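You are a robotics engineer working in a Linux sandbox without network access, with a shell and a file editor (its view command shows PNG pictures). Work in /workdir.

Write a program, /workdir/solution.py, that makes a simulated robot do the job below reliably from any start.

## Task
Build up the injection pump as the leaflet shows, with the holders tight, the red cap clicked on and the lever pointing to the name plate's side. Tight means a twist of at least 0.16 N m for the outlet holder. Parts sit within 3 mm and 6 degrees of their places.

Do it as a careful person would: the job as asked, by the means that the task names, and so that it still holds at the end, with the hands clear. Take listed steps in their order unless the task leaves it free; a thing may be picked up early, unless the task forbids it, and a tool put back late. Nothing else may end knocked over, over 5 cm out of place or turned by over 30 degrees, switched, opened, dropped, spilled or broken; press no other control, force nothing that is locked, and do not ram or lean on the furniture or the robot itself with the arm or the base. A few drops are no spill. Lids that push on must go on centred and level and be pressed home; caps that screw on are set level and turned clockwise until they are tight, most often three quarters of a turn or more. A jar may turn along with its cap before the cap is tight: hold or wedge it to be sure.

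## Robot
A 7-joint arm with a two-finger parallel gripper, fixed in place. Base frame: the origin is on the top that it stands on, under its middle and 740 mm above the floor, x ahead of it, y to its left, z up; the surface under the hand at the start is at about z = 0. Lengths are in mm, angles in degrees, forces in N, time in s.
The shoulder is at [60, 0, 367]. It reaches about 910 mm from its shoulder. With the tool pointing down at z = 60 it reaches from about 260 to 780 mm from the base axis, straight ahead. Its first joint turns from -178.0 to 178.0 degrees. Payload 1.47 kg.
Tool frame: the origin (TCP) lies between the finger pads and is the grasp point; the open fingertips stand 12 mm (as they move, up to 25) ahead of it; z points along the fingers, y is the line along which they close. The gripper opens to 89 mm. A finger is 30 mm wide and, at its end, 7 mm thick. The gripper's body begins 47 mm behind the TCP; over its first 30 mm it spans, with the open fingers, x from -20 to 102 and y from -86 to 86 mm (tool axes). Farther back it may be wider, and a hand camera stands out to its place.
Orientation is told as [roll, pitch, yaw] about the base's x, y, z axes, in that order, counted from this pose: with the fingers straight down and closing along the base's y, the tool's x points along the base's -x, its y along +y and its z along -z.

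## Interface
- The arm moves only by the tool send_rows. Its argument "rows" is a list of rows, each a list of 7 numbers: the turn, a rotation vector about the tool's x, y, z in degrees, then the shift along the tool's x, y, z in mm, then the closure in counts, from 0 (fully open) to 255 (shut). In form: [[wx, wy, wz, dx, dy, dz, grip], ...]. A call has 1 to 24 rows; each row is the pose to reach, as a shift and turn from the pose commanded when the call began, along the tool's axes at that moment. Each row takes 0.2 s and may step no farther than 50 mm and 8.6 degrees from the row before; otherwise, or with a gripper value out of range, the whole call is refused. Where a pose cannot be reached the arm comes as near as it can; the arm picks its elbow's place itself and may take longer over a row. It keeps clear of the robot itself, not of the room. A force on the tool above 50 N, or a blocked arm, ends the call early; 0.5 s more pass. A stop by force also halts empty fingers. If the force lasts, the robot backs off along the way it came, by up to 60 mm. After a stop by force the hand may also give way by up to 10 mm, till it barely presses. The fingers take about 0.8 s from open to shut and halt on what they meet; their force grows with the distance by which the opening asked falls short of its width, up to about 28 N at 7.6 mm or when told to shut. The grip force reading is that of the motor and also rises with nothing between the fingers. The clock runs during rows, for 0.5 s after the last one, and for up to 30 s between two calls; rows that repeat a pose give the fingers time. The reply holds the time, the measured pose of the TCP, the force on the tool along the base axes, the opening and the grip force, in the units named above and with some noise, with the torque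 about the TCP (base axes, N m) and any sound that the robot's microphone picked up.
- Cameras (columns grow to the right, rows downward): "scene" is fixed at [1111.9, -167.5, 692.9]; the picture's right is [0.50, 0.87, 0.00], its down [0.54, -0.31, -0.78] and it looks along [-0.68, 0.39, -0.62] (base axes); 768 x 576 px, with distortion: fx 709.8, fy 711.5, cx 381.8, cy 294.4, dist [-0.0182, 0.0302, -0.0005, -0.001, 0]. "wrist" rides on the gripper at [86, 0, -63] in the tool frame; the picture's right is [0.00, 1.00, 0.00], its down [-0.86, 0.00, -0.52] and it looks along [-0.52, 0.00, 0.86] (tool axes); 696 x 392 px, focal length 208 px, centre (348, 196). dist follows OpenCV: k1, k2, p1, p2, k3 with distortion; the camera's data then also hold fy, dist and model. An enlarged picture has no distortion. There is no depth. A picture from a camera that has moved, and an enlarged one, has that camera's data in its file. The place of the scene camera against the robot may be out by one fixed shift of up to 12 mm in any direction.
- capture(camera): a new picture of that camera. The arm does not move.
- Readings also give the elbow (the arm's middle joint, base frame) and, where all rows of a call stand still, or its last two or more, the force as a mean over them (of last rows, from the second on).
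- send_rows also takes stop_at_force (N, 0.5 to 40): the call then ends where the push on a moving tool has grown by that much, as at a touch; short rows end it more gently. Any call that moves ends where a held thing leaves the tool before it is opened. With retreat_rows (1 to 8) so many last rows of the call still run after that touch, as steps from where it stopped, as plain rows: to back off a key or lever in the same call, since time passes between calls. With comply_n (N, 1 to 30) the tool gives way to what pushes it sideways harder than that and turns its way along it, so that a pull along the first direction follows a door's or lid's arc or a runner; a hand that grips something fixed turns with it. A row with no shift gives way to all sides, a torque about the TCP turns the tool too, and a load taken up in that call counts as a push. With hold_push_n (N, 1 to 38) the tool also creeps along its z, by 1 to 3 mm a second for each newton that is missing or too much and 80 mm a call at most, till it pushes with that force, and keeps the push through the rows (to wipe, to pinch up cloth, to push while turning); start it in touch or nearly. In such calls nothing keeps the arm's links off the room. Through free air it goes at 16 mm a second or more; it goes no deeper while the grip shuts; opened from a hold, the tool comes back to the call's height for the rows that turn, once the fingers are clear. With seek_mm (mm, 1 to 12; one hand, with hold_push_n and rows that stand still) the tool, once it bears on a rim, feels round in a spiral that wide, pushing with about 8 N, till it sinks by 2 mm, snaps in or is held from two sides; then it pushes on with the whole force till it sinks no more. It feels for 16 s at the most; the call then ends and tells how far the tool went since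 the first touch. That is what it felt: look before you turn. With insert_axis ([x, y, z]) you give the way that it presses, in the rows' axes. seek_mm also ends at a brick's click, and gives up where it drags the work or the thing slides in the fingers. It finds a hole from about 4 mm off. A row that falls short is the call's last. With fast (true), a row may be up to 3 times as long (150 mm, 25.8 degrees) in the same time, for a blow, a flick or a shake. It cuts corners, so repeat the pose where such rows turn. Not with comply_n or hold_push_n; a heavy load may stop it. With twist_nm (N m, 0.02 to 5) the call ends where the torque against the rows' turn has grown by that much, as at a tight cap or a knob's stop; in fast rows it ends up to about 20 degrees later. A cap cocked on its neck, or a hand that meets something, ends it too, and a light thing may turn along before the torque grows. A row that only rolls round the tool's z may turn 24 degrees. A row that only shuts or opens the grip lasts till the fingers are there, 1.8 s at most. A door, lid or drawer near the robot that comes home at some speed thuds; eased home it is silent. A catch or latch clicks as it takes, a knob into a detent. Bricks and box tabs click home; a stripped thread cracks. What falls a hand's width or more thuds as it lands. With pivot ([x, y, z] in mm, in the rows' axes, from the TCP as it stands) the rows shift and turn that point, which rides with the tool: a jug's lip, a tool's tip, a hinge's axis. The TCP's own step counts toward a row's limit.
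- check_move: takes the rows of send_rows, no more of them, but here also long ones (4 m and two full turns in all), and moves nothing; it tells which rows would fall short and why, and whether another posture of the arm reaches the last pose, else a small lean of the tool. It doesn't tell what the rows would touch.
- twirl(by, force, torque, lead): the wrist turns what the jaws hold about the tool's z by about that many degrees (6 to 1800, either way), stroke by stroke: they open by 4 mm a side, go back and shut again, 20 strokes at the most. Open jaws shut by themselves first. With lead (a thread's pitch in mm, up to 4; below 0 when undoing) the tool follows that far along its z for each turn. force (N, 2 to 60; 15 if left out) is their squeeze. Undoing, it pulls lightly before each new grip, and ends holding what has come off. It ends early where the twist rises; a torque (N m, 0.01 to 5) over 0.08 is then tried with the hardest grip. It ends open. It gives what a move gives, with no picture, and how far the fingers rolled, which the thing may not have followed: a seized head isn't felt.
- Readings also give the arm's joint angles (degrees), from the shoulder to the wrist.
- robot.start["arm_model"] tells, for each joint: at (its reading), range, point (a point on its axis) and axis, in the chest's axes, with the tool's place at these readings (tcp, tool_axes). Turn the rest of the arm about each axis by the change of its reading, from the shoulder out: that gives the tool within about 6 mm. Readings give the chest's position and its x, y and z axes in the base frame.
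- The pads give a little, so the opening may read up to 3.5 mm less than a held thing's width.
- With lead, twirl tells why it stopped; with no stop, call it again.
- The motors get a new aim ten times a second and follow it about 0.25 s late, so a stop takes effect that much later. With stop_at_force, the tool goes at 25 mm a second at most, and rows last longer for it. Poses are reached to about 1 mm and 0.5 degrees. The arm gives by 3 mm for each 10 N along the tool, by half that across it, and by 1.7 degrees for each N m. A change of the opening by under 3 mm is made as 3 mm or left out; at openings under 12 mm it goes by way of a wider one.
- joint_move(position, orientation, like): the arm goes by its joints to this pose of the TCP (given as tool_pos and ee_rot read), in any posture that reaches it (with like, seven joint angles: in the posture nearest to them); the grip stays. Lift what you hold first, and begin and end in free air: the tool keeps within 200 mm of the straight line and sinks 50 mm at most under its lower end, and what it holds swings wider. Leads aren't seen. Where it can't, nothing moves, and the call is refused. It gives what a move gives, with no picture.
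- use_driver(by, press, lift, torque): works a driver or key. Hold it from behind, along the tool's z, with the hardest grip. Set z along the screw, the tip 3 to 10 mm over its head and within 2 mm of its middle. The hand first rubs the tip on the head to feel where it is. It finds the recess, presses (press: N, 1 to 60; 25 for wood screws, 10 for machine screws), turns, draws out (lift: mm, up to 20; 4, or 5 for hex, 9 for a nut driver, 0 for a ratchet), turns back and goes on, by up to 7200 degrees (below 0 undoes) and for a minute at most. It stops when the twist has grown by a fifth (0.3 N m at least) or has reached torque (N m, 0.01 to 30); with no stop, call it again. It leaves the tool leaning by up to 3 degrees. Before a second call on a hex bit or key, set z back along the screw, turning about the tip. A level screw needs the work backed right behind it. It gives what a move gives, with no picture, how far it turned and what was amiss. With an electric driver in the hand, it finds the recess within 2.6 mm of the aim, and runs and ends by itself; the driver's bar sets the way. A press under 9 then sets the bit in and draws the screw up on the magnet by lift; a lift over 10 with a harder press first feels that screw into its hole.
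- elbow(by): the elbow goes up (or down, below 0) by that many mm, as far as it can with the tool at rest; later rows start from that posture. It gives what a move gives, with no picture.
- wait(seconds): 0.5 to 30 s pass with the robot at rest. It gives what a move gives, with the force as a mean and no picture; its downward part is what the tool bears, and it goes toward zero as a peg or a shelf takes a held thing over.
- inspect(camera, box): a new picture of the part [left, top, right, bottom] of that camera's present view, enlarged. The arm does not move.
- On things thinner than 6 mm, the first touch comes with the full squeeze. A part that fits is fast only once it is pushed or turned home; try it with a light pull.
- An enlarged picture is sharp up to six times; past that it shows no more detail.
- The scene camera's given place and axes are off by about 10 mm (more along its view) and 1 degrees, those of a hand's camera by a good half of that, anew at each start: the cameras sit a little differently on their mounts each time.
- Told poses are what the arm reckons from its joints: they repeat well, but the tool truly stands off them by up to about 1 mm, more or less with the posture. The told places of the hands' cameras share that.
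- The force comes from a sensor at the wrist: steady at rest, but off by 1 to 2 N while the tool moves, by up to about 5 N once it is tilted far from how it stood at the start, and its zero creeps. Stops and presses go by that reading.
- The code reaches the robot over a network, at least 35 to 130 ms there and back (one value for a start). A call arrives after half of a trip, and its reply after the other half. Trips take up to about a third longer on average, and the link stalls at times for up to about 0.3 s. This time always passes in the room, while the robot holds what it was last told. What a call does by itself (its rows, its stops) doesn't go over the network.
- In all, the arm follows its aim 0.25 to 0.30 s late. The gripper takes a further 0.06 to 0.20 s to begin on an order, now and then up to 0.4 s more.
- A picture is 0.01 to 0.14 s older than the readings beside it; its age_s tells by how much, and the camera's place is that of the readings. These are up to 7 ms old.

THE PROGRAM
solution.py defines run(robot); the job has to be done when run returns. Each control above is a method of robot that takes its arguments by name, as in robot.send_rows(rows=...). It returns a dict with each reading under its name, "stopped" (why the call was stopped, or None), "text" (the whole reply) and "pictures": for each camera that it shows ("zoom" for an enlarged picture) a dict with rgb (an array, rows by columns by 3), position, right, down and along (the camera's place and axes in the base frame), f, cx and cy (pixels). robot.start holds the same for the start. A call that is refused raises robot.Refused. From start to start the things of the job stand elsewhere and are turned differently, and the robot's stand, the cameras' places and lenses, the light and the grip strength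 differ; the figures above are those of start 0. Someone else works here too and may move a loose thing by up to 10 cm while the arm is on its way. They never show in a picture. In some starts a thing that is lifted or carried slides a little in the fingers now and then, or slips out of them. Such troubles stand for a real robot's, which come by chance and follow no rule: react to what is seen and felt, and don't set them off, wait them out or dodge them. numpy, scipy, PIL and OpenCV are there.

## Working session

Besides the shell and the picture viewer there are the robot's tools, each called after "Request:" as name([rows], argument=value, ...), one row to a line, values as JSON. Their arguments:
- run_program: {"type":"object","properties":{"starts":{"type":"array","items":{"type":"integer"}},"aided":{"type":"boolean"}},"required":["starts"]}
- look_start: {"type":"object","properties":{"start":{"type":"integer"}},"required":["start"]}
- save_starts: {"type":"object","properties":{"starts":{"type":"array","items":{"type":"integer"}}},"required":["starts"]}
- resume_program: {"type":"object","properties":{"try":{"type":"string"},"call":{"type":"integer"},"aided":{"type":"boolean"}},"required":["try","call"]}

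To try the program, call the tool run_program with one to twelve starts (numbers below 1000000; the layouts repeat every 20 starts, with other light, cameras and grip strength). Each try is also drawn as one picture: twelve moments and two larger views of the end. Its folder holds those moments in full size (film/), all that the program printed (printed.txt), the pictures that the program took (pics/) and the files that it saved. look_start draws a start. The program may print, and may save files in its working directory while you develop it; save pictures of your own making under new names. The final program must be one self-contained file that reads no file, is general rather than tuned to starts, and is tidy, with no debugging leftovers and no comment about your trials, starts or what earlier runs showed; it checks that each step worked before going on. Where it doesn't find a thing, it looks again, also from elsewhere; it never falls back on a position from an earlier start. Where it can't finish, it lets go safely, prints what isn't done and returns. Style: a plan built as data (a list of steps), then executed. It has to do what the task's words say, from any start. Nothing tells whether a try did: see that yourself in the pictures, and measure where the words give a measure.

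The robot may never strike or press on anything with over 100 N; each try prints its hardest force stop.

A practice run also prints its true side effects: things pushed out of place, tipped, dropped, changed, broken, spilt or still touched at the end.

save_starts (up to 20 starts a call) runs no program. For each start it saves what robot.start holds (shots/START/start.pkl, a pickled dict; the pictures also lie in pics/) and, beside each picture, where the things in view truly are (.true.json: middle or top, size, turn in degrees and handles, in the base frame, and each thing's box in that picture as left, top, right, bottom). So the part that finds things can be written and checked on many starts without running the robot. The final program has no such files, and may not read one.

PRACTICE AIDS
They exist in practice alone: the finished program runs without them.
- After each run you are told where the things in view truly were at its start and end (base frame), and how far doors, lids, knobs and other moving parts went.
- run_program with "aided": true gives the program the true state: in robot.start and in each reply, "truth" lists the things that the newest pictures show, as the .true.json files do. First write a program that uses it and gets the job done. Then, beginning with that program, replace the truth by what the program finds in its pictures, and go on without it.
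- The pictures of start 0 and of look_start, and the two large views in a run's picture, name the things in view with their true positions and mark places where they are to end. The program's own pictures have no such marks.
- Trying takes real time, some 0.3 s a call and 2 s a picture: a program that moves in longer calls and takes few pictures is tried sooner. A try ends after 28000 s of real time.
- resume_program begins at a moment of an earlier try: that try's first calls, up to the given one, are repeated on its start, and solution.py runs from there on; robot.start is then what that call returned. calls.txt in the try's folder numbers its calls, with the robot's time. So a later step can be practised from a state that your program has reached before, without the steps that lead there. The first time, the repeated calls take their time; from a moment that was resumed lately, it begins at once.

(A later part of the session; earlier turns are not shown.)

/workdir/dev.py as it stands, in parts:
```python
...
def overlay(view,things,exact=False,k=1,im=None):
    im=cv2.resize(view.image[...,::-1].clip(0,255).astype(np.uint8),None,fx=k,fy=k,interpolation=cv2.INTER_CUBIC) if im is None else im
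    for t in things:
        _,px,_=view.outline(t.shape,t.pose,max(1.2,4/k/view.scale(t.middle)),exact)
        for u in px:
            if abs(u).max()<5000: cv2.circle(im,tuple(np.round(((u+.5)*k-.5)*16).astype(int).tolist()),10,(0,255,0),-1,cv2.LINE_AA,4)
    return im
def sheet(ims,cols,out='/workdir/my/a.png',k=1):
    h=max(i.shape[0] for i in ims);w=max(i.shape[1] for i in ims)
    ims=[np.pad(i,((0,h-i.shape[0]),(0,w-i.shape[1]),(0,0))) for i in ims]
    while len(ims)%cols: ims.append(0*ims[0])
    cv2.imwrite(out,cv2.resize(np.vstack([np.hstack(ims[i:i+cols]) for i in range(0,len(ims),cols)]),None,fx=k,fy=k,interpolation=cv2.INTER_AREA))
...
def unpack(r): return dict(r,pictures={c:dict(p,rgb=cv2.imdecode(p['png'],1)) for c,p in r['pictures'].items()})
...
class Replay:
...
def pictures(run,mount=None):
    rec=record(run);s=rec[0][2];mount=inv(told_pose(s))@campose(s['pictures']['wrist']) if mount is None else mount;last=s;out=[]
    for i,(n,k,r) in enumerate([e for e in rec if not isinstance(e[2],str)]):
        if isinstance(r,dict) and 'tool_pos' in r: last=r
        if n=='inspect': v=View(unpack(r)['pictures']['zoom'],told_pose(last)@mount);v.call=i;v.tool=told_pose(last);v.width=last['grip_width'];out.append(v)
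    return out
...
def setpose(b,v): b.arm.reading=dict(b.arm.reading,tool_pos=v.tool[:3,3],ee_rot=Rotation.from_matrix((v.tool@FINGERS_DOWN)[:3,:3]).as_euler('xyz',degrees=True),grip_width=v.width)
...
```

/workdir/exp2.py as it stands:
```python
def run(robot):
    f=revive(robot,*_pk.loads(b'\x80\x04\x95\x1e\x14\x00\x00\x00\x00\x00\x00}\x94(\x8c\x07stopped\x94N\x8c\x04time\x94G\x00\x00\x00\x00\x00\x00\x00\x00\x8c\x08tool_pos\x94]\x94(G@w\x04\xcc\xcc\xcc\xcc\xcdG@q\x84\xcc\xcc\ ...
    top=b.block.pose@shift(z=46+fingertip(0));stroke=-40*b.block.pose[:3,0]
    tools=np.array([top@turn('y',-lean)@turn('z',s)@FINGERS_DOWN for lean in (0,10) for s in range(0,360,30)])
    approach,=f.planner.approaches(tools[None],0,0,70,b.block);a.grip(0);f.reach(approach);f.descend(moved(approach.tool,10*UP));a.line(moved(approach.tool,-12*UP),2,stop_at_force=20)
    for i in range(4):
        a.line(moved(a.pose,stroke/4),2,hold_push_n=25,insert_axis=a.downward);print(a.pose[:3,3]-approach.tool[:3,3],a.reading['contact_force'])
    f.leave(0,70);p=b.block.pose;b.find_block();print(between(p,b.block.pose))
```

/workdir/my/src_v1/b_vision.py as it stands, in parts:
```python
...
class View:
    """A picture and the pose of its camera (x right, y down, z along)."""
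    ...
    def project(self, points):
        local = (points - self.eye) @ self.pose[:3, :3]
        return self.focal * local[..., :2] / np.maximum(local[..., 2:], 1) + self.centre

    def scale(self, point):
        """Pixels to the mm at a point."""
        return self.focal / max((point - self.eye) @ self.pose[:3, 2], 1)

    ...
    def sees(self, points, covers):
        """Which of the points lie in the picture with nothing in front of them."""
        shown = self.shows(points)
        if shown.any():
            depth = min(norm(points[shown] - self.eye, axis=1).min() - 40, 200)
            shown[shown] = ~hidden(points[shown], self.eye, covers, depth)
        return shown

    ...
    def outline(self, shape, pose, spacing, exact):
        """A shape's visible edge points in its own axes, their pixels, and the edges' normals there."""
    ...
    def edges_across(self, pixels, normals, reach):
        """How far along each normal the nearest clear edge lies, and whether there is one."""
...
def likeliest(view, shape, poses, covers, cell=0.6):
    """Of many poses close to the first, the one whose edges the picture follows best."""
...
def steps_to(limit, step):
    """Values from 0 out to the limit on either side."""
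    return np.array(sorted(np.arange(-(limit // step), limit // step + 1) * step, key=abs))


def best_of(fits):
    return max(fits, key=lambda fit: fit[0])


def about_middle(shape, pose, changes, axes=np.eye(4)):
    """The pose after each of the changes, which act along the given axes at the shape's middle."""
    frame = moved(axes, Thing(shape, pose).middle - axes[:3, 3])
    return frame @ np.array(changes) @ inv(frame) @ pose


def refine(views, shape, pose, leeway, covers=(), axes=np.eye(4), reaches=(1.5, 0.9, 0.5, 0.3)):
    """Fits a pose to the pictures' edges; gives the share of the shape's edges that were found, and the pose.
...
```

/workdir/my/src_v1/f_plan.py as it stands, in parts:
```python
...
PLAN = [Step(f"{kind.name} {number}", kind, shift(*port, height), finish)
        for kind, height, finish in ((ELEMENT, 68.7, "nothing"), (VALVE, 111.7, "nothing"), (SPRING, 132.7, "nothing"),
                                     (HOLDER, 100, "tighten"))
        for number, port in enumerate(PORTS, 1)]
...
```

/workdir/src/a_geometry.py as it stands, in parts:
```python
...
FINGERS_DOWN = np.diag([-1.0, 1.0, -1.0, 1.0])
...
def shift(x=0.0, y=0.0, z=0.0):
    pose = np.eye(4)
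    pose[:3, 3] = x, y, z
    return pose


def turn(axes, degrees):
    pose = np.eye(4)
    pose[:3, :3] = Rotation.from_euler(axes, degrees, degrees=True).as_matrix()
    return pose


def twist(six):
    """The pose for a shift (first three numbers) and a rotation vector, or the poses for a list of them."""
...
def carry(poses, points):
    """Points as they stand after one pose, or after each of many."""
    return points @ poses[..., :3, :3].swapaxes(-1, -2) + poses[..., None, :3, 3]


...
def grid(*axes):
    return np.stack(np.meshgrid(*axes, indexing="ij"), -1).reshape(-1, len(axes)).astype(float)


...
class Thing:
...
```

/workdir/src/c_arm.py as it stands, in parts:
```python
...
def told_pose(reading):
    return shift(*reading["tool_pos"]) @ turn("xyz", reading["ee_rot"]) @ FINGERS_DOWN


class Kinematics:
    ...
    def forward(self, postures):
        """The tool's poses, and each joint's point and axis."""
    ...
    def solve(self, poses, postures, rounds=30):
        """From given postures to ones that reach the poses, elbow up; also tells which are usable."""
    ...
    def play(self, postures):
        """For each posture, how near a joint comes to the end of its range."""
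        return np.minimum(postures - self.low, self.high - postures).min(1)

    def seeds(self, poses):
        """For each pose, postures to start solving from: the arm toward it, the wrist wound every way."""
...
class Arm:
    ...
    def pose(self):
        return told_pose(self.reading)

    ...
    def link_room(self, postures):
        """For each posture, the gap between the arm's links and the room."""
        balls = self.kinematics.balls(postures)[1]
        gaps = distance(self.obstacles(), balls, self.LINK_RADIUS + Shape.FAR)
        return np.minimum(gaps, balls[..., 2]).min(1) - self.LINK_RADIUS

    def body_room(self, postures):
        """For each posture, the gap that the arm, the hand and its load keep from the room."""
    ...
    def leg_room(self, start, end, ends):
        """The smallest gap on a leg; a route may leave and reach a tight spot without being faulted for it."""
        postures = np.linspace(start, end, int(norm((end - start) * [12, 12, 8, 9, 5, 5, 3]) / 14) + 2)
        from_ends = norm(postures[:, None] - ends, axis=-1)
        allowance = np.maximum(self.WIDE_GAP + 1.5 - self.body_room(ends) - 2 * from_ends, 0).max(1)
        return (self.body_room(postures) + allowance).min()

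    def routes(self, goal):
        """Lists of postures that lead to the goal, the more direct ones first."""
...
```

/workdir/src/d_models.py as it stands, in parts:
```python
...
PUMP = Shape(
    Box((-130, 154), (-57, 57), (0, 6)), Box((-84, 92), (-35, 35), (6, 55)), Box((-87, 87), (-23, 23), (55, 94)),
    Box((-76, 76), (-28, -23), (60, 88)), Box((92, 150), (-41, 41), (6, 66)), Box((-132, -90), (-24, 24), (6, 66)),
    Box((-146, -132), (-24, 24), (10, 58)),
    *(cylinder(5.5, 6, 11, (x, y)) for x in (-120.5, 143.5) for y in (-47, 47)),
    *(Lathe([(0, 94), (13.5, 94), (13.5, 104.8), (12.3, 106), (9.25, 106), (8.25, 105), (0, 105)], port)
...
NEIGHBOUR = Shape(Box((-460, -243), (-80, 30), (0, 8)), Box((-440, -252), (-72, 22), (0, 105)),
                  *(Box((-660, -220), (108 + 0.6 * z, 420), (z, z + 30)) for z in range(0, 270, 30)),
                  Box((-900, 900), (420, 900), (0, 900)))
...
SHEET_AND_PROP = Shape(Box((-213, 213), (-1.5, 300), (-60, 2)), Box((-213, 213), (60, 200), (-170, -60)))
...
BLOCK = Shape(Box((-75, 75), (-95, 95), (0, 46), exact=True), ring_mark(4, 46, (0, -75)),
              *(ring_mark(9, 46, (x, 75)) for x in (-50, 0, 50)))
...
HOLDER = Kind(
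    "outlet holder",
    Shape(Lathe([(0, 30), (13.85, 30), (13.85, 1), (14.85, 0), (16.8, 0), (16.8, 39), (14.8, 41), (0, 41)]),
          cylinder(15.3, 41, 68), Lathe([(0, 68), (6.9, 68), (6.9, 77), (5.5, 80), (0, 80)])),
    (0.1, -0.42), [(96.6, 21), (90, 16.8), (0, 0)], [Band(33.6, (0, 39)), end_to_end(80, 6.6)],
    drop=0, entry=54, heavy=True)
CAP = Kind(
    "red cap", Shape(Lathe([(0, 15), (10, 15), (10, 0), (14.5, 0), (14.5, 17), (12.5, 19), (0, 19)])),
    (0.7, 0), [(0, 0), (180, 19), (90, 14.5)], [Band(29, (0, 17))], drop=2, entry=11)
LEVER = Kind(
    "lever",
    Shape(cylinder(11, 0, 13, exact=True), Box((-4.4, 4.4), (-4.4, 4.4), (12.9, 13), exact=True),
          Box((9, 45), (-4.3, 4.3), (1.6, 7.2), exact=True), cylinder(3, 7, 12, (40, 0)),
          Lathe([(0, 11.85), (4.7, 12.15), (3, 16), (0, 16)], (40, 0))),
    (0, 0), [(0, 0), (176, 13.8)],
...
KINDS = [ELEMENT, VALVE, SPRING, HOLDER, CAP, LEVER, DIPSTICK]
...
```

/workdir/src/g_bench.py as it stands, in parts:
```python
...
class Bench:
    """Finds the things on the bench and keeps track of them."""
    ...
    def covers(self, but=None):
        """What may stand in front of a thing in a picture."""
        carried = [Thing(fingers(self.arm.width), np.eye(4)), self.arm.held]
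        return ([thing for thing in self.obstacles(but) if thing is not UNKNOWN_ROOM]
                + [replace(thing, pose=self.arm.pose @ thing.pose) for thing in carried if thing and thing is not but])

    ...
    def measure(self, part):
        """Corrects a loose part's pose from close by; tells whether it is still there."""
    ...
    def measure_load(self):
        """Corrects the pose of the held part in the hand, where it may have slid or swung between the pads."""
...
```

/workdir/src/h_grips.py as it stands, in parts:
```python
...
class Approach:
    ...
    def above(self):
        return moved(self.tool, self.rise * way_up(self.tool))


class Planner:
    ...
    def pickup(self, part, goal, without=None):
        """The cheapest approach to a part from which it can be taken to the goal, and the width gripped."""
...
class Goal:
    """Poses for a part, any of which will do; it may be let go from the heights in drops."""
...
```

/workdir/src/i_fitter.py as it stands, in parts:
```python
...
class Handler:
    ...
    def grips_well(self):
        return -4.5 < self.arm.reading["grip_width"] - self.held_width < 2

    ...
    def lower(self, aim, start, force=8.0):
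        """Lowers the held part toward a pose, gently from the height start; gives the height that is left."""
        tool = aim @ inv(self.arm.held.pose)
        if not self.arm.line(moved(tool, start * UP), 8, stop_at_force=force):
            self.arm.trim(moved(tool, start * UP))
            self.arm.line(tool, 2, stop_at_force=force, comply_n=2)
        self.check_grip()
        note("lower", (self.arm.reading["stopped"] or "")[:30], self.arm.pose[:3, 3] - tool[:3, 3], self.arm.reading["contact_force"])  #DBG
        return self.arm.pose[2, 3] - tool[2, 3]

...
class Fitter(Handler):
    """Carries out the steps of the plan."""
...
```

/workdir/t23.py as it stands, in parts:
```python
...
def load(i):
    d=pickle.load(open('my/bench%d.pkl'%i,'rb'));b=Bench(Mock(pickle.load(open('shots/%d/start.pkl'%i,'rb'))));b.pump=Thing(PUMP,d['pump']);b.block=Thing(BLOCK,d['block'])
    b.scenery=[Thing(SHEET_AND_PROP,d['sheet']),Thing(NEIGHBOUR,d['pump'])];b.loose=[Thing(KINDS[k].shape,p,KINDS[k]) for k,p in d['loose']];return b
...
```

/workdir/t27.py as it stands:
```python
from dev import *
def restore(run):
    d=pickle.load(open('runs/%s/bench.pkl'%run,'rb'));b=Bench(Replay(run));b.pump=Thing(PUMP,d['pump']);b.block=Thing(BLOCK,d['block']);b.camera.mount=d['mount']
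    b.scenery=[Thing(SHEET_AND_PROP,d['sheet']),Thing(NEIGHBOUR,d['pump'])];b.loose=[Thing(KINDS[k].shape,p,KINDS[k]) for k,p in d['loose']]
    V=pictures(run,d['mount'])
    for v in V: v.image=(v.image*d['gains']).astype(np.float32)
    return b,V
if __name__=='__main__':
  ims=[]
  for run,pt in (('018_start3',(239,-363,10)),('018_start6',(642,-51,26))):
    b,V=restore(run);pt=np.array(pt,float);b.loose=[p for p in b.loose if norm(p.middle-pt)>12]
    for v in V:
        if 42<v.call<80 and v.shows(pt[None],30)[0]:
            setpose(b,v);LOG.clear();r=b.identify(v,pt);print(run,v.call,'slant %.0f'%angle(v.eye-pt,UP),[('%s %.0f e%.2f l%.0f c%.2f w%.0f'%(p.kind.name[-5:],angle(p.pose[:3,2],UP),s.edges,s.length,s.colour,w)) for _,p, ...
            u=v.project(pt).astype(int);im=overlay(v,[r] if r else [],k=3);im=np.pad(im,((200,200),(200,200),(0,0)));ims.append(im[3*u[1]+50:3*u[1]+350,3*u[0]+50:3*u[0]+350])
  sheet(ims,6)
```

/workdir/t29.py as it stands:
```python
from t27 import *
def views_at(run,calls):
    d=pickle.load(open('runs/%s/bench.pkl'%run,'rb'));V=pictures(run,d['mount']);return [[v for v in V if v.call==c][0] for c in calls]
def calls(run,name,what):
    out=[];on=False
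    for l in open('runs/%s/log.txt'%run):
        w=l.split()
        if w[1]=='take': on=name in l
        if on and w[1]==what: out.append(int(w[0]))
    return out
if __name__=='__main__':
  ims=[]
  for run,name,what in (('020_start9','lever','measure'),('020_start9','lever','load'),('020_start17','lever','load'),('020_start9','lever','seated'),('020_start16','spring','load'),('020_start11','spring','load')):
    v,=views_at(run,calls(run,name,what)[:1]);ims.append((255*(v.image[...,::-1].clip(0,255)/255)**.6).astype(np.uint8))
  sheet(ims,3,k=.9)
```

```bash
cd /workdir && sed -n '/== outlet holder 1/,$p' runs/026_start138/log.txt | head -90 | cut -c1-170; echo; sed -n '/== pumping element 3/,/== deliv/p' runs/026_start138/log.txt | head -40 | cut -c1-150;  sed -n '/== red cap/,/== dips/p' runs/026_start132/log.txt | head -40 | cut -c1-150
```

```text
 333 == outlet holder 1 t=529
 333 take outlet holder [343.  73.  16.] direct cost 6.7 tilt 51/45 w34
 337 measure 0.87 [ 0.17 -0.02  0.4  -0.02  0.01 -0.  ]
 346 grip 33.6 33.5 [ 0.88 -0.01  0.37 -0.32 -0.16 -0.3 ]
 347 bring 1.7 tilt 45 [ 66.  19.   4. 117. -15.  88. -13.]
 351 load [0.21 0.19 0.15] [ 1.01  0.01  0.17  0.02 -0.85 -0.01]
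 352 pump 0.52 [ 0.84 -0.22  0.19 -0.    0.01 -0.02]
 353 lower stopped in row 4: the force on [ 0.04  0.45 61.28] [-0.4, 0.2, 0.1]
 354 seek None [-1.4   2.53 60.9 ]
 356 load [0.21 0.2  0.21] [ 11.37  -0.32  16.68  -0.78 -26.53   0.23]
 357 bring 1.3 tilt 45 [ 66.  19.   4. 117. -15.  88. -13.]
 360 load [0.18 0.2  0.18] [ 5.82  0.05 -0.67  0.06 -4.9  -0.06]
 361 pump 0.47 [ 0.26  0.54  0.28 -0.   -0.   -0.01]
 362 lower stopped in row 4: the force on [ 0.64  0.41 61.29] [0.0, 0.8, -2.8]
 363 seek None [-0.57 -0.04 60.7 ]
 365 load [0.23 0.19 0.14] [ 0.35  0.1  -0.16  0.11  0.22 -0.06]
 366 bring 1.3 tilt 45 [ 66.  19.   4. 117. -15.  88. -13.]
 369 load [0.24 0.16 0.13] [ 0.75 -0.    0.23 -0.06 -0.31  0.04]
 370 pump 0.52 [ 0.7  -0.16  0.11 -0.    0.01 -0.02]
 371 lower stopped in row 4: the force on [ 1.08  0.09 60.95] [0.0, 0.3, 0.0]
 372 seek None [-1.18 -1.71 61.13]
 374 load [0.24 0.17 0.34] [ 11.47   0.52  15.49   0.64 -22.24  -0.37]
 375 bring 1.3 tilt 23 [ 70.  -3.   0. 142. -20.  58. -37.]
 378 load [0.35 0.29 0.17] [-0.17 -0.1   0.07 -0.33 -0.22  0.25]
 379 pump 0.60 [ 0.4   0.29  0.02 -0.    0.01 -0.  ]
 380 lower stopped in row 4: the force on [ 0.19  1.97 66.88] [-0.1, 0.4, -2.5]
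 381 seek None [-2.4   4.75 63.51]
 383 load [0.25 0.18 0.23] [ 1.77 -0.44 -0.03 -0.51 -1.79  0.37]
 384 TROUBLE the outlet holder does not go in
 384 bring 1.9 tilt 68 [ 56.  37. -33. 140. -52.  55. 161.]
 390 load [0.15 0.09 0.01] [ 0.35  0.25  0.98  0.23 -0.39 -0.17]
 391 lower stopped in row 6: the force on [ 0.01  0.12 34.07] [0.3, 0.8, -3.1]
 397 pump 0.45 [-0.01 -0.26  0.25  0.    0.02 -0.  ]
 398 seated 0.04 [ 0.41  0.05  0.8  -0.13 -0.85  0.  ]
 398 not coloured
 401 pump 0.44 [ 0.36 -0.54 -0.05  0.    0.02  0.03]
 402 seated 0.15 [ 0.3   0.27 15.65  0.4  -0.22 -0.  ]
 403 pump 0.43 [ 0.43 -0.57  0.15  0.    0.01  0.03]
 404 seated 0.91 [ 0.19 -0.68 -1.69 -1.84  0.24 -0.  ]
 407 pump 0.50 [ 0.14 -0.29 -0.27 -0.    0.02  0.01]
 408 seated 0.13 [-0.54  0.28 -6.96  0.25  0.65  0.  ]
 409 pump 0.49 [ 0.11 -0.26 -0.27 -0.    0.02  0.01]
 410 seated 0.85 [ 0.71 -0.62 -0.06 -2.84  0.33 -0.  ]
 413 pump 0.45 [ 0.05 -0.12 -0.56 -0.    0.02  0.  ]
 414 seated 0.12 [ 0.    1.07 -5.23  0.93  0.02  0.  ]
 415 pump 0.47 [ 0.05 -0.06 -0.58 -0.01  0.02 -0.01]
 416 seated 0.83 [ 0.84  0.16  0.07  0.95  0.28 -0.  ]
 419 pump 0.55 [-0.09  0.11 -0.2  -0.01  0.02 -0.06]
 420 seated 0.15 [-0.04  0.14 -0.02 -0.71 -0.13 -0.32]
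 423 pump 0.56 [-0.1   0.42 -0.67 -0.01  0.02 -0.02]
 424 seated 0.26 [-0.13 -0.13 -0.21 -0.71  0.28  0.  ]
 424 not coloured
 428 == outlet holder 1 t=712
 428 take outlet holder [390. -65.  17.] direct cost 6.6 tilt 30/60 w34
 433 measure 0.01 [-0.02  3.55  3.19 -0.05  0.   -0.  ]
 440 block 1.42 0.78
 479 examine lever [564.  89.   8.] 0 -> ('lever', '0', array([-0.6, -0.7, -0.1]))
 482 examine dipstick [445.  65.   8.] 94 -> ('dipstick', '94', array([-0.6, -0.1, -0. ]))
 485 examine red cap [414. 143.   9.] 0 -> ('red cap', '0', array([-1. ,  0.1, -0. ]))
 488 examine outlet holder [192.  94.  16.] 97 -> ('outlet holder', '97', array([-0.1, -0.2, -0.1]))
 491 examine outlet holder [318. 128.  16.] 96 -> ('outlet holder', '96', array([-0.2, -0.4, -0.1]))
 569 take outlet holder [318. 128.  16.] direct cost 6.6 tilt 36/60 w34
 573 measure 0.74 [ 0.72  0.24  0.83  0.07 -0.85  0.01]
 582 grip 33.6 33.1 [ 0.21 -0.09 -0.45  0.15 -0.3  -0.07]
 583 bring 2.2 tilt 60 [ 84.  17.   4. 130. -40.  85. -23.]
 589 load [0.7  0.62 0.56] [ 0.02  0.36  0.13  0.44  0.22 -0.18]
 590 pump 0.57 [ 0.23  0.3  -0.01 -0.    0.    0.03]
 592 lower  [0.06 0.02 0.23] [1.3, -1.4, -1.7]
 596 pump 0.49 [ 0.66  0.55 -0.26 -0.   -0.    0.  ]
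 597 seated 0.90 [ 0.37 -0.27 -0.98  0.23 -0.53  0.  ]
 603 pump 0.58 [ 0.29  0.06  0.32 -0.01 -0.   -0.02]
 607 twirl None 1120.0 7 [-0.01, -0.01, 0.0]
 608 twirl the twist at the wrist rose to the torque asked for 310.0 4 [0.05, 0.05, 0.0]
 612 pump 0.31 [ 0.54  0.15  0.23 -0.    0.    0.05]
 613 seated 0.69 [-0.38 -0.14 -6.64  0.22  0.37  0.  ]
 613 == outlet holder 2 t=1089
 613 take outlet holder [192.  94.  16.] direct cost 8.0 tilt 7/90 w34
 619 measure 0.69 [ 0.24  0.9   0.2  -0.08 -0.27 -0.01]
 625 grip 33.6 33.5 [ 0.05  0.63  0.41 -0.42  0.15  0.19]
 626 bring 3.2 tilt 90 [  6.  26.  -3. 148.  79.  93.   6.]
 627 refused [122. -39. -59. 139. 138. -68. -92.] [ 63. -27. -31. 147. 109.  15. -26.]
 633 load [0.71 0.63 0.57] [-0.49  0.39  0.06 -0.05  0.24 -0.  ]
 634 pump 0.50 [-0.12 -0.4   0.29 -0.    0.02  0.04]
 639 lower  [-0.32  0.54  0.25] [-0.8, -1.5, -3.6]
 643 pump 0.33 [-0.38 -0.66  0.03  0.   -0.    0.  ]
 644 seated 1.00 [-0.75 -0.15 -1.43  0.19  0.22 -0.  ]
 651 pump 0.55 [-0.15 -0.26 -0.2  -0.   -0.   -0.02]
 658 twirl None 1030.0 7 [0.05, 0.01, 0.0]
 659 twirl the twist at the wrist rose to the torque asked for 397.0 5 [0.07, 0.05, 0.0]
 663 pump 0.55 [ 0.3  -0.05  0.01 -0.   -0.01 -0.05]

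 147 == pumping element 3 t=236
 147 take pumping element [673. 101.  26.] direct cost 3.2 tilt 0/0 w23
 151 measure 0.78 [ 0.04 -0.34 -0.3  -0.15  0.2   0.02]
 157 grip 23 22.6 [-0.17  0.19  0.17 -0.14 -0.07  0.28]
 158 TROUBLE the part is not in the hand
 166 examine pumping element [682.  67.   9.] 82 -> ('pumping element', '82', array([-0.1, -0.1, -0. ]))
 166 == pumping element 3 t=266
 166 take pumping element [681.  67.   9.] direct cost 5.6 tilt 52/30 w23
 171 measure 0.81 [ 0.4   0.36 -0.21 -0.    0.23  0.  ]
 174 grip 23 22.6 [-0.31  0.02  0.01  0.04  0.   -0.11]
 175 bring 2.2 tilt 30 [ 40.  23.   0. 108.   5.  78.   8.]
 178 load [0.71 0.48 0.36] [ 0.21  0.06 -0.24 -0.18 -0.12  0.14]
 179 pump 0.68 [ 0.11 -0.05  0.09  0.    0.01  0.01]
 181 lower stopped in row 12: the force o [-0.63 -0.17 16.62] [-0.9, -0.3, -0.4]
 182 seek stopped in row 6: it sank and bears again, or is held from two sides; the commanded pose is now the measured one [-1.4  -0.58 -7.27]
 184 load [0.79] [-0.28  0.1   0.06  0.1   0.02 -0.07]
 188 pump 0.55 [ 0.17 -0.18 -0.01  0.    0.    0.02]
 189 seated 0.90 [-0.26  0.08  0.17 -0.04 -0.09  0.  ]
 189 == delivery valve 1 t=321
 479 == red cap t=1069
 479 take red cap [477. 372.   9.] direct cost 2.9 tilt 0/0 w29
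 483 measure 0.93 [ 0.03 -0.33 -0.48 -0.21  0.03  0.01]
 487 grip 29 0.0 [-0.18  0.23 -0.84 -0.02 -0.01 -0.02]
 487 TROUBLE the part is not in the hand
 494 pump 0.85 [ 0.35  0.41 -0.1  -0.   -0.01 -0.01]
 495 seated 0.09 [-0.08 -0.11  1.15 -0.2   0.15  0.  ]
 495 not coloured
 498 pump 0.78 [ 0.52  0.34 -0.28  0.01 -0.01 -0.06]
 499 seated 0.77 [-0.29  0.18 -7.13  0.2   0.33  0.  ]
 502 pump 0.73 [ 0.63  0.29 -0.54  0.02 -0.01 -0.02]
 503 seated 0.83 [-0.34  0.08 -7.04  0.2   0.4   0.  ]
 506 pump 0.71 [ 0.5   0.25 -0.35  0.01 -0.01  0.02]
 507 seated 0.84 [-0.08  0.26 -7.1   0.36  0.03  0.  ]
 510 pump 0.73 [-0.2  -0.16  0.21  0.01 -0.01 -0.  ]
 511 seated 0.82 [-0.24  0.13 -0.03  0.82  1.17  0.26]
 514 pump 0.69 [ 0.24 -0.02  0.12  0.02 -0.03 -0.  ]
 515 seated 0.37 [-0.09 -0.04  0.   -0.53  0.42  0.  ]
 515 not coloured
 522 examine red cap [518. 443.   9.] 0 -> ('red cap', '0', array([ 0.2, -0. , -0.1]))
 522 == red cap t=1120
 522 take red cap [518. 443.   9.] direct cost 3.3 tilt 0/0 w29
 527 measure 0.93 [-0.32  0.61 -0.53  0.14  0.32  0.01]
 533 grip 29 28.9 [-0.45  0.83 -0.74  0.    0.09  0.09]
 534 bring 1.1 tilt 0 [ 44.  24.   0. 121.  -0.  35.  -1.]
 537 load [0.93] [-0.    0.08 -0.2   0.08  0.01  0.  ]
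 538 pump 0.66 [-0.14 -0.06  0.08 -0.   -0.01 -0.01]
 541 lower stopped in row 8: the force on [0.16 0.01 7.33] [0.8, 0.0, -0.9]
 542 seek stopped in row 6: it sank and bears again, or is held from two sides; the commanded pose is now the measured one [-0.27 -0.18  1.65]
 544 load [0.91] [ 0.02  0.44  0.35  4.61 -0.09 -0.01]
 548 pump 0.40 [-0.11 -0.18  0.47 -0.   -0.01 -0.01]
 549 seated 0.94 [-0.15  0.    1.08 -0.04  0.01  0.  ]
 553 pump 0.63 [-0.51 -0.39  0.39  0.   -0.    0.04]
 557 press [ 0.12  0.63 -2.03] [-11.2, -10.0, 28.4] , 1.0]] | heard: snap
 561 pump 0.67 [-0.11  0.07 -0.01 -0.01  0.01 -0.03]
 562 seated 0.97 [-0.24 -0.14  0.3  -0.1   0.12 -0.  ]
 562 == dipstick t=1180
```

```bash
cd /workdir && cat > t43.py <<'E'
from t29 import *
def show(items,cols,k=1):
    ims=[];C={}
    for run,c in items:
        if run not in C: C[run]=pictures(run)
        v=[v for v in C[run] if v.call==c][0];im=(255*(v.image[...,::-1].clip(0,255)/255)**.7).astype(np.uint8).copy()
        cv2.putText(im,'%s %d'%(run[4:],c),(5,20),0,.6,(0,255,255),2);ims.append(im)
    sheet(ims,cols,k=k)
if __name__=='__main__':
    a=sys.argv[1:];items=[]
    for w in a:
        if '_' in w: run=w
        else: items.append((run,int(w)))
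    show(items,3 if len(items)>4 else 2,k=.66 if len(items)>4 else .9)
E
OMP_NUM_THREADS=1 python t43.py 026_start128 530 541 566 026_start137 490 495 505 513 527 549 026_start138 337 351 378
```

```text
(no output)
```

View /workdir/my/a.png

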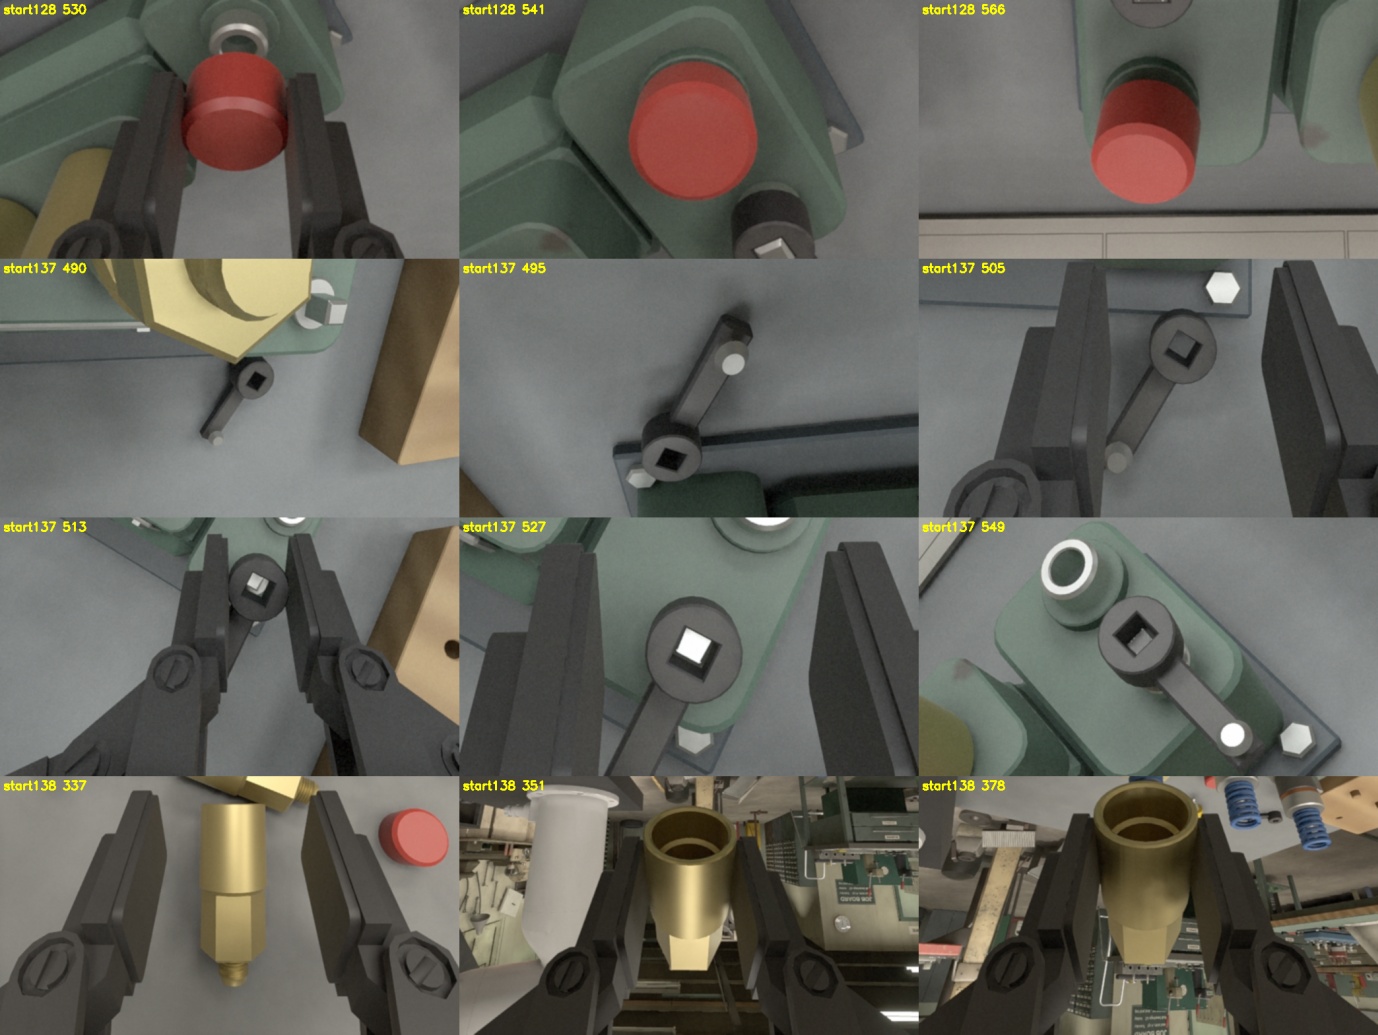

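```bash
cd /workdir && cat > t44.py <<'E'
from t29 import *
def at_call(run,st,call):
    d=pickle.load(open('runs/%s/%s.pkl'%(run,st),'rb'));R=Replay(run);b=Bench(R);b.pump=Thing(PUMP,d['pump']);b.block=Thing(BLOCK,d['block']);b.camera.mount=d['mount'];b.camera.gains=d['gains']
    b.scenery=[Thing(SHEET_AND_PROP,d['sheet']),Thing(NEIGHBOUR,d['pump'])];b.loose=[Thing(KINDS[k].shape,p,KINDS[k]) for k,p in d['loose']]
    b.fitted={PLAN[i]:Thing(PLAN[i].kind.shape,p,PLAN[i].kind) for i,p in d.get('fitted',[])}
    rec=[e for e in R.rec if not isinstance(e[2],str)]
    b.arm.reading=[r for n,k,r in rec[:call+1] if 'tool_pos' in r][-1];f=Fitter(b);f.done={PLAN[i] for i in d['done']};f.rec=rec
    return f,b,b.arm
if __name__=='__main__':
  for st,call in (('state527',528),('state556',557)):
    f,b,a=at_call('026_start137',st,call);step=PLAN[13];kind=CAP;part=[p for p in b.loose if p.kind is CAP][0]
    ap,w=f.planner.pickup(part,Goal([b.pump.pose@step.seat],sorted({0,kind.drop/2,kind.drop}),kind.entry+22))
    ends=np.array([a.posture,ap.posture]);print(ends.round(),a.body_room(ends),a.link_room(ends),ap.above[:3,3],a.pose[:3,3])
    for route in a.routes(ap.posture):
        legs=list(zip([ends[0]]+route,route));print(np.array([a.leg_room(*l,ends) for l in legs]),end=' ')
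    print()
E
OMP_NUM_THREADS=1 python t44.py
```

```text
[[  18.   28.    1.  114.   54.   62. -136.]
 [  -6.   23.   63.  150.  132.  -27.  -51.]] [27.5 27.5] [30. 30.] [234.47 167.65 100.95] [473.6 293.2 167.2]
[-14.8] [  5.87 -12.9 ] [ 27.5 -15. ] [-14.8  27.5] [ 27.5 -15.   27.5] [ 27.5   26.56 -12.9   27.5 ] [ 21.57 -12.8 ] [ 27.5 -13.2] [-14.8  27.5] [ 27.5 -13.2  27.5] [ 27.5  27.5 -12.5  27.5] [27.1 -6.8] [ 27.5 -11.6] [-14.8  27.5] [ 27.5 -11.6  27.5] [ 27.5  27.5 -11.1  27.5] [27.5 -5.3] [ 27.5 -12.8] [-14.8  27.5] [ 27.5 -12.8  27.5] [ 27.5  27.5 -13.   27.5] 
[[ 14.  -3.   9. 120.  16.  59. -75.]
 [ -6.  23.  63. 150. 132. -27. -51.]] [27.5 27.5] [30. 30.] [234.47 167.65 100.95] [480.3 225.6 343.4]
[-12.9] [27.5 -9.9] [ 27.5 -12.7] [-12.9  27.5] [ 27.5 -12.7  27.5] [ 27.5  27.5 -12.2  27.5] [27.5 -4.3] [ 27.5 -13.4] [-12.9  27.5] [ 27.5 -13.4  27.5] [ 27.5  27.5 -13.5  27.5] [27.5 -4.7] [ 27.5 -13.1] [-12.9  27.5] [ 27.5 -13.1  27.5] [ 27.5  27.5 -13.4  27.5] [27.5 -8.7] [ 27.5 -12. ] [-12.9  27.5] [ 27.5 -12.   27.5] [ 27.5  27.5 -12.7  27.5] 
```

```bash
cd /workdir && cat > t45.py <<'E'
from t44 import *
f,b,a=at_call('026_start137','state527',528);K=a.kinematics;print(K.low,K.high)
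for z in (100,31):
  for spin in (0,90):
    p=(shift(234,168,z)@turn('z',spin)@FINGERS_DOWN)[None];s=K.seeds(p)[0];q,u=K.solve(np.repeat(p,9,0),s)
    e=norm(K.forward(q)[0][:,:3,3]-p[0,:3,3],axis=1)
    print(z,spin);print(np.c_[q.round(),u,e,K.play(q),a.link_room(q)][[0,1,3,4,5,7]])
E
OMP_NUM_THREADS=1 python t45.py
```

```text
[-163. -106.  -75.    5. -139.  -70. -162.] [163. 108.  75. 173. 139. 153. 162.]
100 0
[[  46.     -7.     -3.    175.     -2.     13.   -135.      0.      0.     -1.54   26.05]
 [  54.     -7.    -12.    174.     -7.     13.   -131.      0.      0.     -1.48   26.34]
 [  44.     -7.      0.    175.     -0.     13.   -136.      0.      0.     -1.54   26.03]
 [  44.     -7.     -0.    175.     -0.     13.   -136.      0.      0.     -1.54   26.03]
 [ -25.    -39.     90.    168.     75.     40.    174.      0.      0.    -15.23  -30.27]
 [  -5.     23.     62.    150.    132.    -27.    100.      1.      0.      7.13   30.  ]]
100 90
[[ 113.    -43.    -91.    168.    -78.     44.   -175.      0.      0.    -15.92   30.  ]
 [  93.     22.    -62.    150.   -132.    -27.   -102.      1.      0.      7.05   30.  ]
 [ 113.    -42.    -91.    168.    -77.     43.   -175.      0.      0.    -15.75   30.  ]
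 [  44.     -7.      0.    175.      0.     12.    134.      0.      0.     -1.61   25.71]
 [  44.     -7.      0.    175.     -0.     12.    134.      0.      0.     -1.61   25.71]
 [  34.     -7.     12.    175.      7.     13.    130.      0.      0.     -1.55   26.01]]
31 0
[[  54.     22.    -25.    163.    -71.    -10.    -79.      1.      0.01   10.29   30.  ]
 [  28.     22.     -2.    158.    -93.     -1.    -61.      1.      0.     14.61   30.  ]
 [  44.     19.     -0.    170.     -1.     -9.   -135.      1.      0.      2.55   30.  ]
 [  47.     19.     -6.    170.    -13.     -9.   -127.      1.      0.      2.79   30.  ]
 [  54.     22.      8.    158.     93.     -3.    148.      1.      0.     14.     30.  ]
 [  40.     26.     18.    150.    125.     -9.    110.      1.      0.     13.62   30.  ]]
31 90
[[  30.     22.     -4.    158.    -94.     -2.   -150.      1.      0.     11.94   30.  ]
 [  48.     26.    -18.    150.   -125.     -9.   -112.      1.      0.     13.63   30.  ]
 [  35.     22.     -8.    158.    -94.     -3.   -149.      1.      0.01   12.8    30.  ]
 [  42.     19.      5.    170.     10.     -9.    127.      1.      0.      2.64   30.  ]
 [  44.     19.      0.    171.      1.     -9.    134.      1.      0.      2.48   30.  ]
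 [  60.     22.      2.    158.     94.     -1.     58.      1.      0.     14.68   30.  ]]
```

```bash
cd /workdir && ls runs/026_start138/state3*; cat > t46.py <<'E'
from t44 import *
run='026_start138'
f,b,a=at_call(run,'state333',346)
for i in range(343,353):
    n,k,r=f.rec[i]
    if 'tool_pos' in r: print(i,n,r['tool_pos'],r['ee_rot'],r['contact_force'],r['torque'],r['grip_width'],r['grasp_force'],r['stopped'],r['text'].count('heard'))
V=pictures(run,b.camera.mount);v=[v for v in V if v.call==337][0]
part=[p for p in b.loose if p.kind is HOLDER and norm(p.middle-(343,73,16))<5][0]
t=a.pose;setpose(b,v);b.camera.picture=lambda *a:v;b.measure(part);held=inv(t)@part.pose;print(held)
v=[v for v in V if v.call==351][0];setpose(b,v);a.held=replace(part,pose=held);covers=b.covers(but=a.held);res=[]
t0=time.time()
for sw in range(-180,180,6):
    base=a.pose@turn('y',sw)@held
    g=likeliest(v,part.shape,about_middle(part.shape,base,twist(grid(steps_to(20,1),[0],steps_to(20,1),[0],[0,-2,2],[0])),a.pose),covers)
    s,p=refine([v],part.shape,g,(1.2,.4,1.2,.5,2,1),covers,a.pose);res.append((s,p,sw))
print(time.time()-t0,[(r[2],round(r[0],2)) for r in res if r[0]>.25]);s,p,sw=best_of(res);print(inv(a.pose)@p)
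sheet([overlay(v,[Thing(part.shape,p)],True),overlay(v,[Thing(part.shape,a.pose@held)],True)],2)
E
OMP_NUM_THREADS=1 python t46.py
```

```text
runs/026_start138/state308.pkl
runs/026_start138/state333.pkl
343 send_rows [339.7, 77.5, 30.5] [0.0, 51.3, -58.7] [-0.5, -1.1, -0.9] [0.16, 0.0, -0.11] 45.2 0.0 None 0
344 send_rows [339.0, 78.2, 29.4] [0.5, 51.7, -58.3] [-0.5, -0.8, -0.9] [0.15, 0.0, -0.1] 45.2 0.0 None 0
345 send_rows [339.9, 77.0, 29.5] [0.0, 51.3, -58.7] [-0.1, -1.2, -1.1] [0.19, 0.04, -0.09] 45.2 0.1 None 0
346 send_rows [339.9, 77.0, 29.4] [-0.7, 51.6, -59.2] [-0.7, -0.6, -0.9] [0.17, -0.01, -0.13] 33.5 21.3 None 0
347 send_rows [339.7, 77.8, 100.4] [-0.7, 51.5, -59.2] [-0.5, -0.7, -3.6] [0.17, 0.04, -0.11] 33.5 21.3 None 0
348 joint_move [284.5, 182.8, 187.9] [-44.4, 6.2, -72.2] [-0.3, -0.4, -3.6] [0.01, 0.11, -0.03] 33.5 20.7 None 0
349 joint_move [232.7, 287.9, 208.9] [-0.3, -44.7, -90.5] [-0.1, 0.5, -3.1] [-0.08, -0.03, 0.01] 33.5 21.1 None 0
350 wait [232.8, 287.8, 209.4] [-0.4, -44.7, -90.4] [0.0, 0.4, -3.0] [-0.07, -0.02, 0.01] 33.5 20.9 None 0
measure 0.88 [ 0.16 -0.01  0.4  -0.02  0.02 -0.  ]
[[-0.71  0.01 -0.71 14.23]
 [ 0.01  1.   -0.    0.1 ]
 [ 0.71 -0.01 -0.71 32.37]
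 [ 0.    0.    0.    1.  ]]
5.6263227462768555 [(-180, 0.33), (-168, 0.38), (-162, 0.3), (-156, 0.31), (-150, 0.33), (-144, 0.26), (-138, 0.39), (-132, 0.44), (-126, 0.37), (-120, 0.32), (-114, 0.34), (-108, 0.31), (-102, 0.29), (-96, 0.26), (-84, 0.26), (-72, 0.26), (-66, 0.38), (-60, 0.3), (-54, 0.39), (-48, 0.42), (-42, 0.49), (-36, 0.34), (-30, 0.26), (-24, 0.35), (-18, 0.39), (6, 0.35), (12, 0.47), (18, 0.25), (24, 0.31), (30, 0.28), (36, 0.54), (42, 0.69), (48, 0.43), (54, 0.27), (60, 0.25), (66, 0.27), (72, 0.3), (78, 0.29), (84, 0.25), (96, 0.26), (132, 0.31), (138, 0.28), (150, 0.26), (162, 0.33), (168, 0.28), (174, 0.27)]
[[-0.03 -0.   -1.   17.77]
 [ 0.01  1.   -0.    0.36]
 [ 1.   -0.01 -0.03 23.13]
 [ 0.    0.    0.    1.  ]]
```

View /workdir/my/a.png

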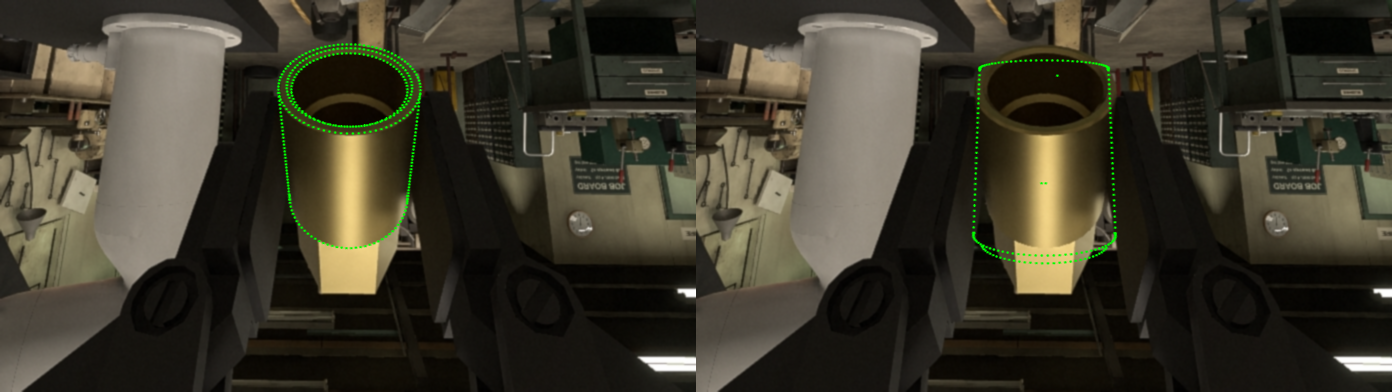

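```bash
cd /workdir && cat > mkset.py <<'E'
"""cases for in-hand and seat checks from recorded runs -> my/set/RUN.pkl"""
from t44 import *
import re
def build(run):
    lines=[l.split() for l in open('runs/%s/log.txt'%run)];R=Replay(run);rec=[e for e in R.rec if not isinstance(e[2],str)];cases=[];d=None
    def reading(c): return {k:v for k,v in [r for n,k,r in rec[:c+1] if 'tool_pos' in r][-1].items() if k not in('pictures','text')}
    def case(tag,c,**k): cases.append(dict(tag=tag,run=run,call=c,reading=reading(c),pic=rec[c][2]['pictures']['zoom'],state=d,**k))
    part=None;first=False;plain=False
    for i,w in enumerate(lines):
        c=int(w[0])
        if w[1]=='==':
            d=pickle.load(open('runs/%s/state%d.pkl'%(run,c),'rb'));step=[n for n,s in enumerate(PLAN) if s.name==' '.join(w[2:-1])][0];plain=True
        elif w[1]=='TROUBLE' or w[1]=='drag': plain=False
        elif not plain: continue
        elif w[1]=='take':
            pt=np.array(' '.join(w).split('[')[1].split(']')[0].split(),float);near=[(k,p) for k,p in d['loose'] if norm(Thing(KINDS[k].shape,p).middle-pt)<3];part=near[0] if near else None
        elif w[1]=='measure' and part:
            part=(part[0],part[1]@twist(np.array(' '.join(w).split('[')[1].split(']')[0].split(),float)))
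        elif w[1]=='grip' and part:
            held=inv(told_pose(reading(c)))@part[1];first=True
        elif w[1]=='load' and part and first:
            first=False;case('load',c,kind=part[0],held=held,was=' '.join(w[2:]))
        elif w[1]=='seated':
            case('seat',c,step=step,pumpcall=int(lines[i-1][0]),pump=np.array(' '.join(lines[i-1]).split('[')[1].split(']')[0].split(),float),was=' '.join(w[2:]))
            if step==14: plain=False
    pickle.dump((R.rec[0][2],cases),open('my/set/%s.pkl'%run,'wb'))
def cases(tag,runs='*'):
    for fn in sorted(glob.glob('my/set/%s.pkl'%runs)):
        start,cs=pickle.load(open(fn,'rb'))
        class Rb: pass
        Rb.start=unpack(start)
        for c in cs:
            if c['tag']!=tag: continue
            d=c['state'];b=Bench(Rb);b.pump=Thing(PUMP,d['pump']);b.block=Thing(BLOCK,d['block']);b.camera.mount=d['mount'];b.camera.gains=d['gains']
            b.scenery=[Thing(SHEET_AND_PROP,d['sheet']),Thing(NEIGHBOUR,d['pump'])];b.fitted={PLAN[i]:Thing(PLAN[i].kind.shape,p,PLAN[i].kind) for i,p in d['fitted']}
            b.arm.reading=c['reading'];pic=c['pic']
            def picture(*a,pic=pic,b=b,cache=[]):
                if not cache: cache.append(View(dict(pic,rgb=cv2.imdecode(pic['png'],1)),b.arm.pose@b.camera.mount,b.camera.gains))
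                return cache[0]
            b.camera.picture=picture
            if tag=='load': b.arm.held=Thing(KINDS[c['kind']].shape,c['held'],KINDS[c['kind']])
            yield c,b
if __name__=='__main__':
    os.makedirs('my/set',exist_ok=True)
    for r in sys.argv[1:]: build(os.path.basename(r))
E
OMP_NUM_THREADS=1 python mkset.py runs/022* runs/025* runs/026*; du -sh my/set; cat > t47.py <<'E'
from mkset import *
import collections
S=collections.defaultdict(list)
for c,b in cases('load'): S[KINDS[c['kind']].name].append(float(c['was'].split(']')[0].strip('[').split()[0]))
for k,v in S.items(): print(k,len(v),np.sort(v)[:14],np.median(v))
S=collections.defaultdict(list)
for c,b in cases('seat'): S[PLAN[c['step']].kind.name].append(float(c['was'].split()[0]))
for k,v in S.items(): print(k,len(v),np.sort(v)[:14],np.median(v))
E
OMP_NUM_THREADS=1 python t47.py
```

```text
222M	my/set
pumping element 54 [0.48 0.69 0.7  0.71 0.73 0.75 0.76 0.77 0.77 0.77 0.78 0.79 0.79 0.79] 0.825
delivery valve 54 [0.78 0.79 0.8  0.8  0.8  0.81 0.81 0.82 0.82 0.82 0.82 0.82 0.83 0.83] 0.85
delivery spring 54 [0.5  0.53 0.6  0.65 0.7  0.7  0.71 0.72 0.72 0.73 0.74 0.74 0.74 0.75] 0.79
outlet holder 52 [0.2  0.21 0.39 0.55 0.6  0.6  0.61 0.64 0.65 0.65 0.66 0.67 0.67 0.69] 0.725
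lever 16 [0.4  0.5  0.51 0.57 0.58 0.61 0.62 0.64 0.65 0.67 0.69 0.71 0.77 0.77] 0.645
red cap 15 [0.27 0.87 0.89 0.9  0.91 0.92 0.92 0.92 0.93 0.93 0.94 0.94 0.94 0.95] 0.92
dipstick 11 [0.62 0.65 0.66 0.67 0.74 0.74 0.75 0.75 0.77 0.81 0.84] 0.74
pumping element 54 [0.77 0.8  0.81 0.82 0.82 0.82 0.82 0.83 0.83 0.83 0.85 0.85 0.85 0.86] 0.87
delivery valve 54 [0.77 0.78 0.79 0.8  0.8  0.8  0.82 0.82 0.83 0.83 0.83 0.84 0.84 0.84] 0.86
delivery spring 54 [0.76 0.8  0.8  0.8  0.82 0.82 0.82 0.83 0.83 0.83 0.83 0.83 0.83 0.83] 0.86
outlet holder 104 [0.28 0.67 0.68 0.68 0.69 0.69 0.7  0.7  0.71 0.71 0.71 0.71 0.71 0.72] 0.78
lever 18 [0.34 0.47 0.48 0.58 0.59 0.64 0.66 0.67 0.71 0.73 0.74 0.76 0.76 0.77] 0.72
red cap 29 [0.45 0.85 0.88 0.89 0.89 0.9  0.9  0.91 0.91 0.91 0.91 0.92 0.92 0.92] 0.92
dipstick 11 [0.53 0.85 0.85 0.86 0.86 0.86 0.87 0.87 0.88 0.88 0.88] 0.86
```

```bash
cd /workdir && cat > t48.py <<'E'
from mkset import *
def marked(v,t,covers,k=1):
    im=(255*(v.image[...,::-1].clip(0,255)/255)**.55).astype(np.uint8);im=cv2.resize(im,None,fx=k,fy=k,interpolation=cv2.INTER_CUBIC);scale=v.scale(t.middle)
    pts,px,n=v.outline(t.shape,t.pose,max(1.2,3/scale),True);sh=v.sees(carry(t.pose,pts),covers);px,n=px[sh],n[sh]
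    if len(px):
      off,found=v.edges_across(px,n,max(1.5,.3*scale));good=found*(abs(off)/max(.4,.1*scale)<2)
      for u,g,f in zip(px,good,found): cv2.circle(im,tuple(np.round(((u+.5)*k-.5)*16).astype(int).tolist()),14,(0,255,0) if g else (0,200,255) if f else (0,0,255),-1,cv2.LINE_AA,4)
    return im
def crop(im,v,t,k=1,h=150):
    u=(v.project(t.middle)*k).astype(int);h=int(h*k);return np.pad(im,((h*3,h*3),(h*3,h*3),(0,0)))[u[1]+2*h:u[1]+4*h,u[0]+2*h:u[0]+4*h]
if __name__=='__main__':
  ims=[]
  for c,b in cases('load'):
    if KINDS[c['kind']] is LEVER and len(ims)<12:
        b.measure_load();v=b.camera.picture();t=replace(b.arm.held,pose=b.arm.pose@b.arm.held.pose);ims.append(crop(marked(v,t,b.covers(but=b.arm.held),1.3),v,t,1.3,130))
  sheet(ims,4)
E
OMP_NUM_THREADS=1 python t48.py
```

```text
load [0.72 0.72] [ 1.47  0.24 -0.27  0.33 -0.75  2.69]
load [0.46 0.37 0.27] [-0.25  0.4   1.47  0.17  0.83  0.26]
load [0.68 0.6  0.54] [ 1.3   0.2  -0.23  0.13 -0.53  0.24]
load [0.54 0.48 0.42] [-0.14 -0.02  0.82  0.29  0.77  0.59]
load [0.42 0.43 0.37] [ 2.09 -1.09  0.34  0.27  0.35 -0.31]
load [0.43 0.38 0.31] [-0.16 -0.26  0.23 -0.92  0.3   0.1 ]
load [0.58 0.5  0.44] [-0.31  0.18 -0.15 -0.14  0.25  0.23]
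load [0.61 0.53 0.47] [-0.16 -0.24 -0.13  0.02  0.67  0.67]
load [0.68 0.63 0.45] [ 0.37  1.02 -0.19  0.08  0.09 -0.19]
load [0.67 0.66] [ 1.32  1.12 -0.27  0.21 -0.49 -0.09]
load [0.69 0.6  0.55] [ 1.15  0.29 -0.21  0.08 -0.7   1.96]
load [0.77] [ 0.81  0.62 -0.27 -0.44 -0.23  1.32]
```

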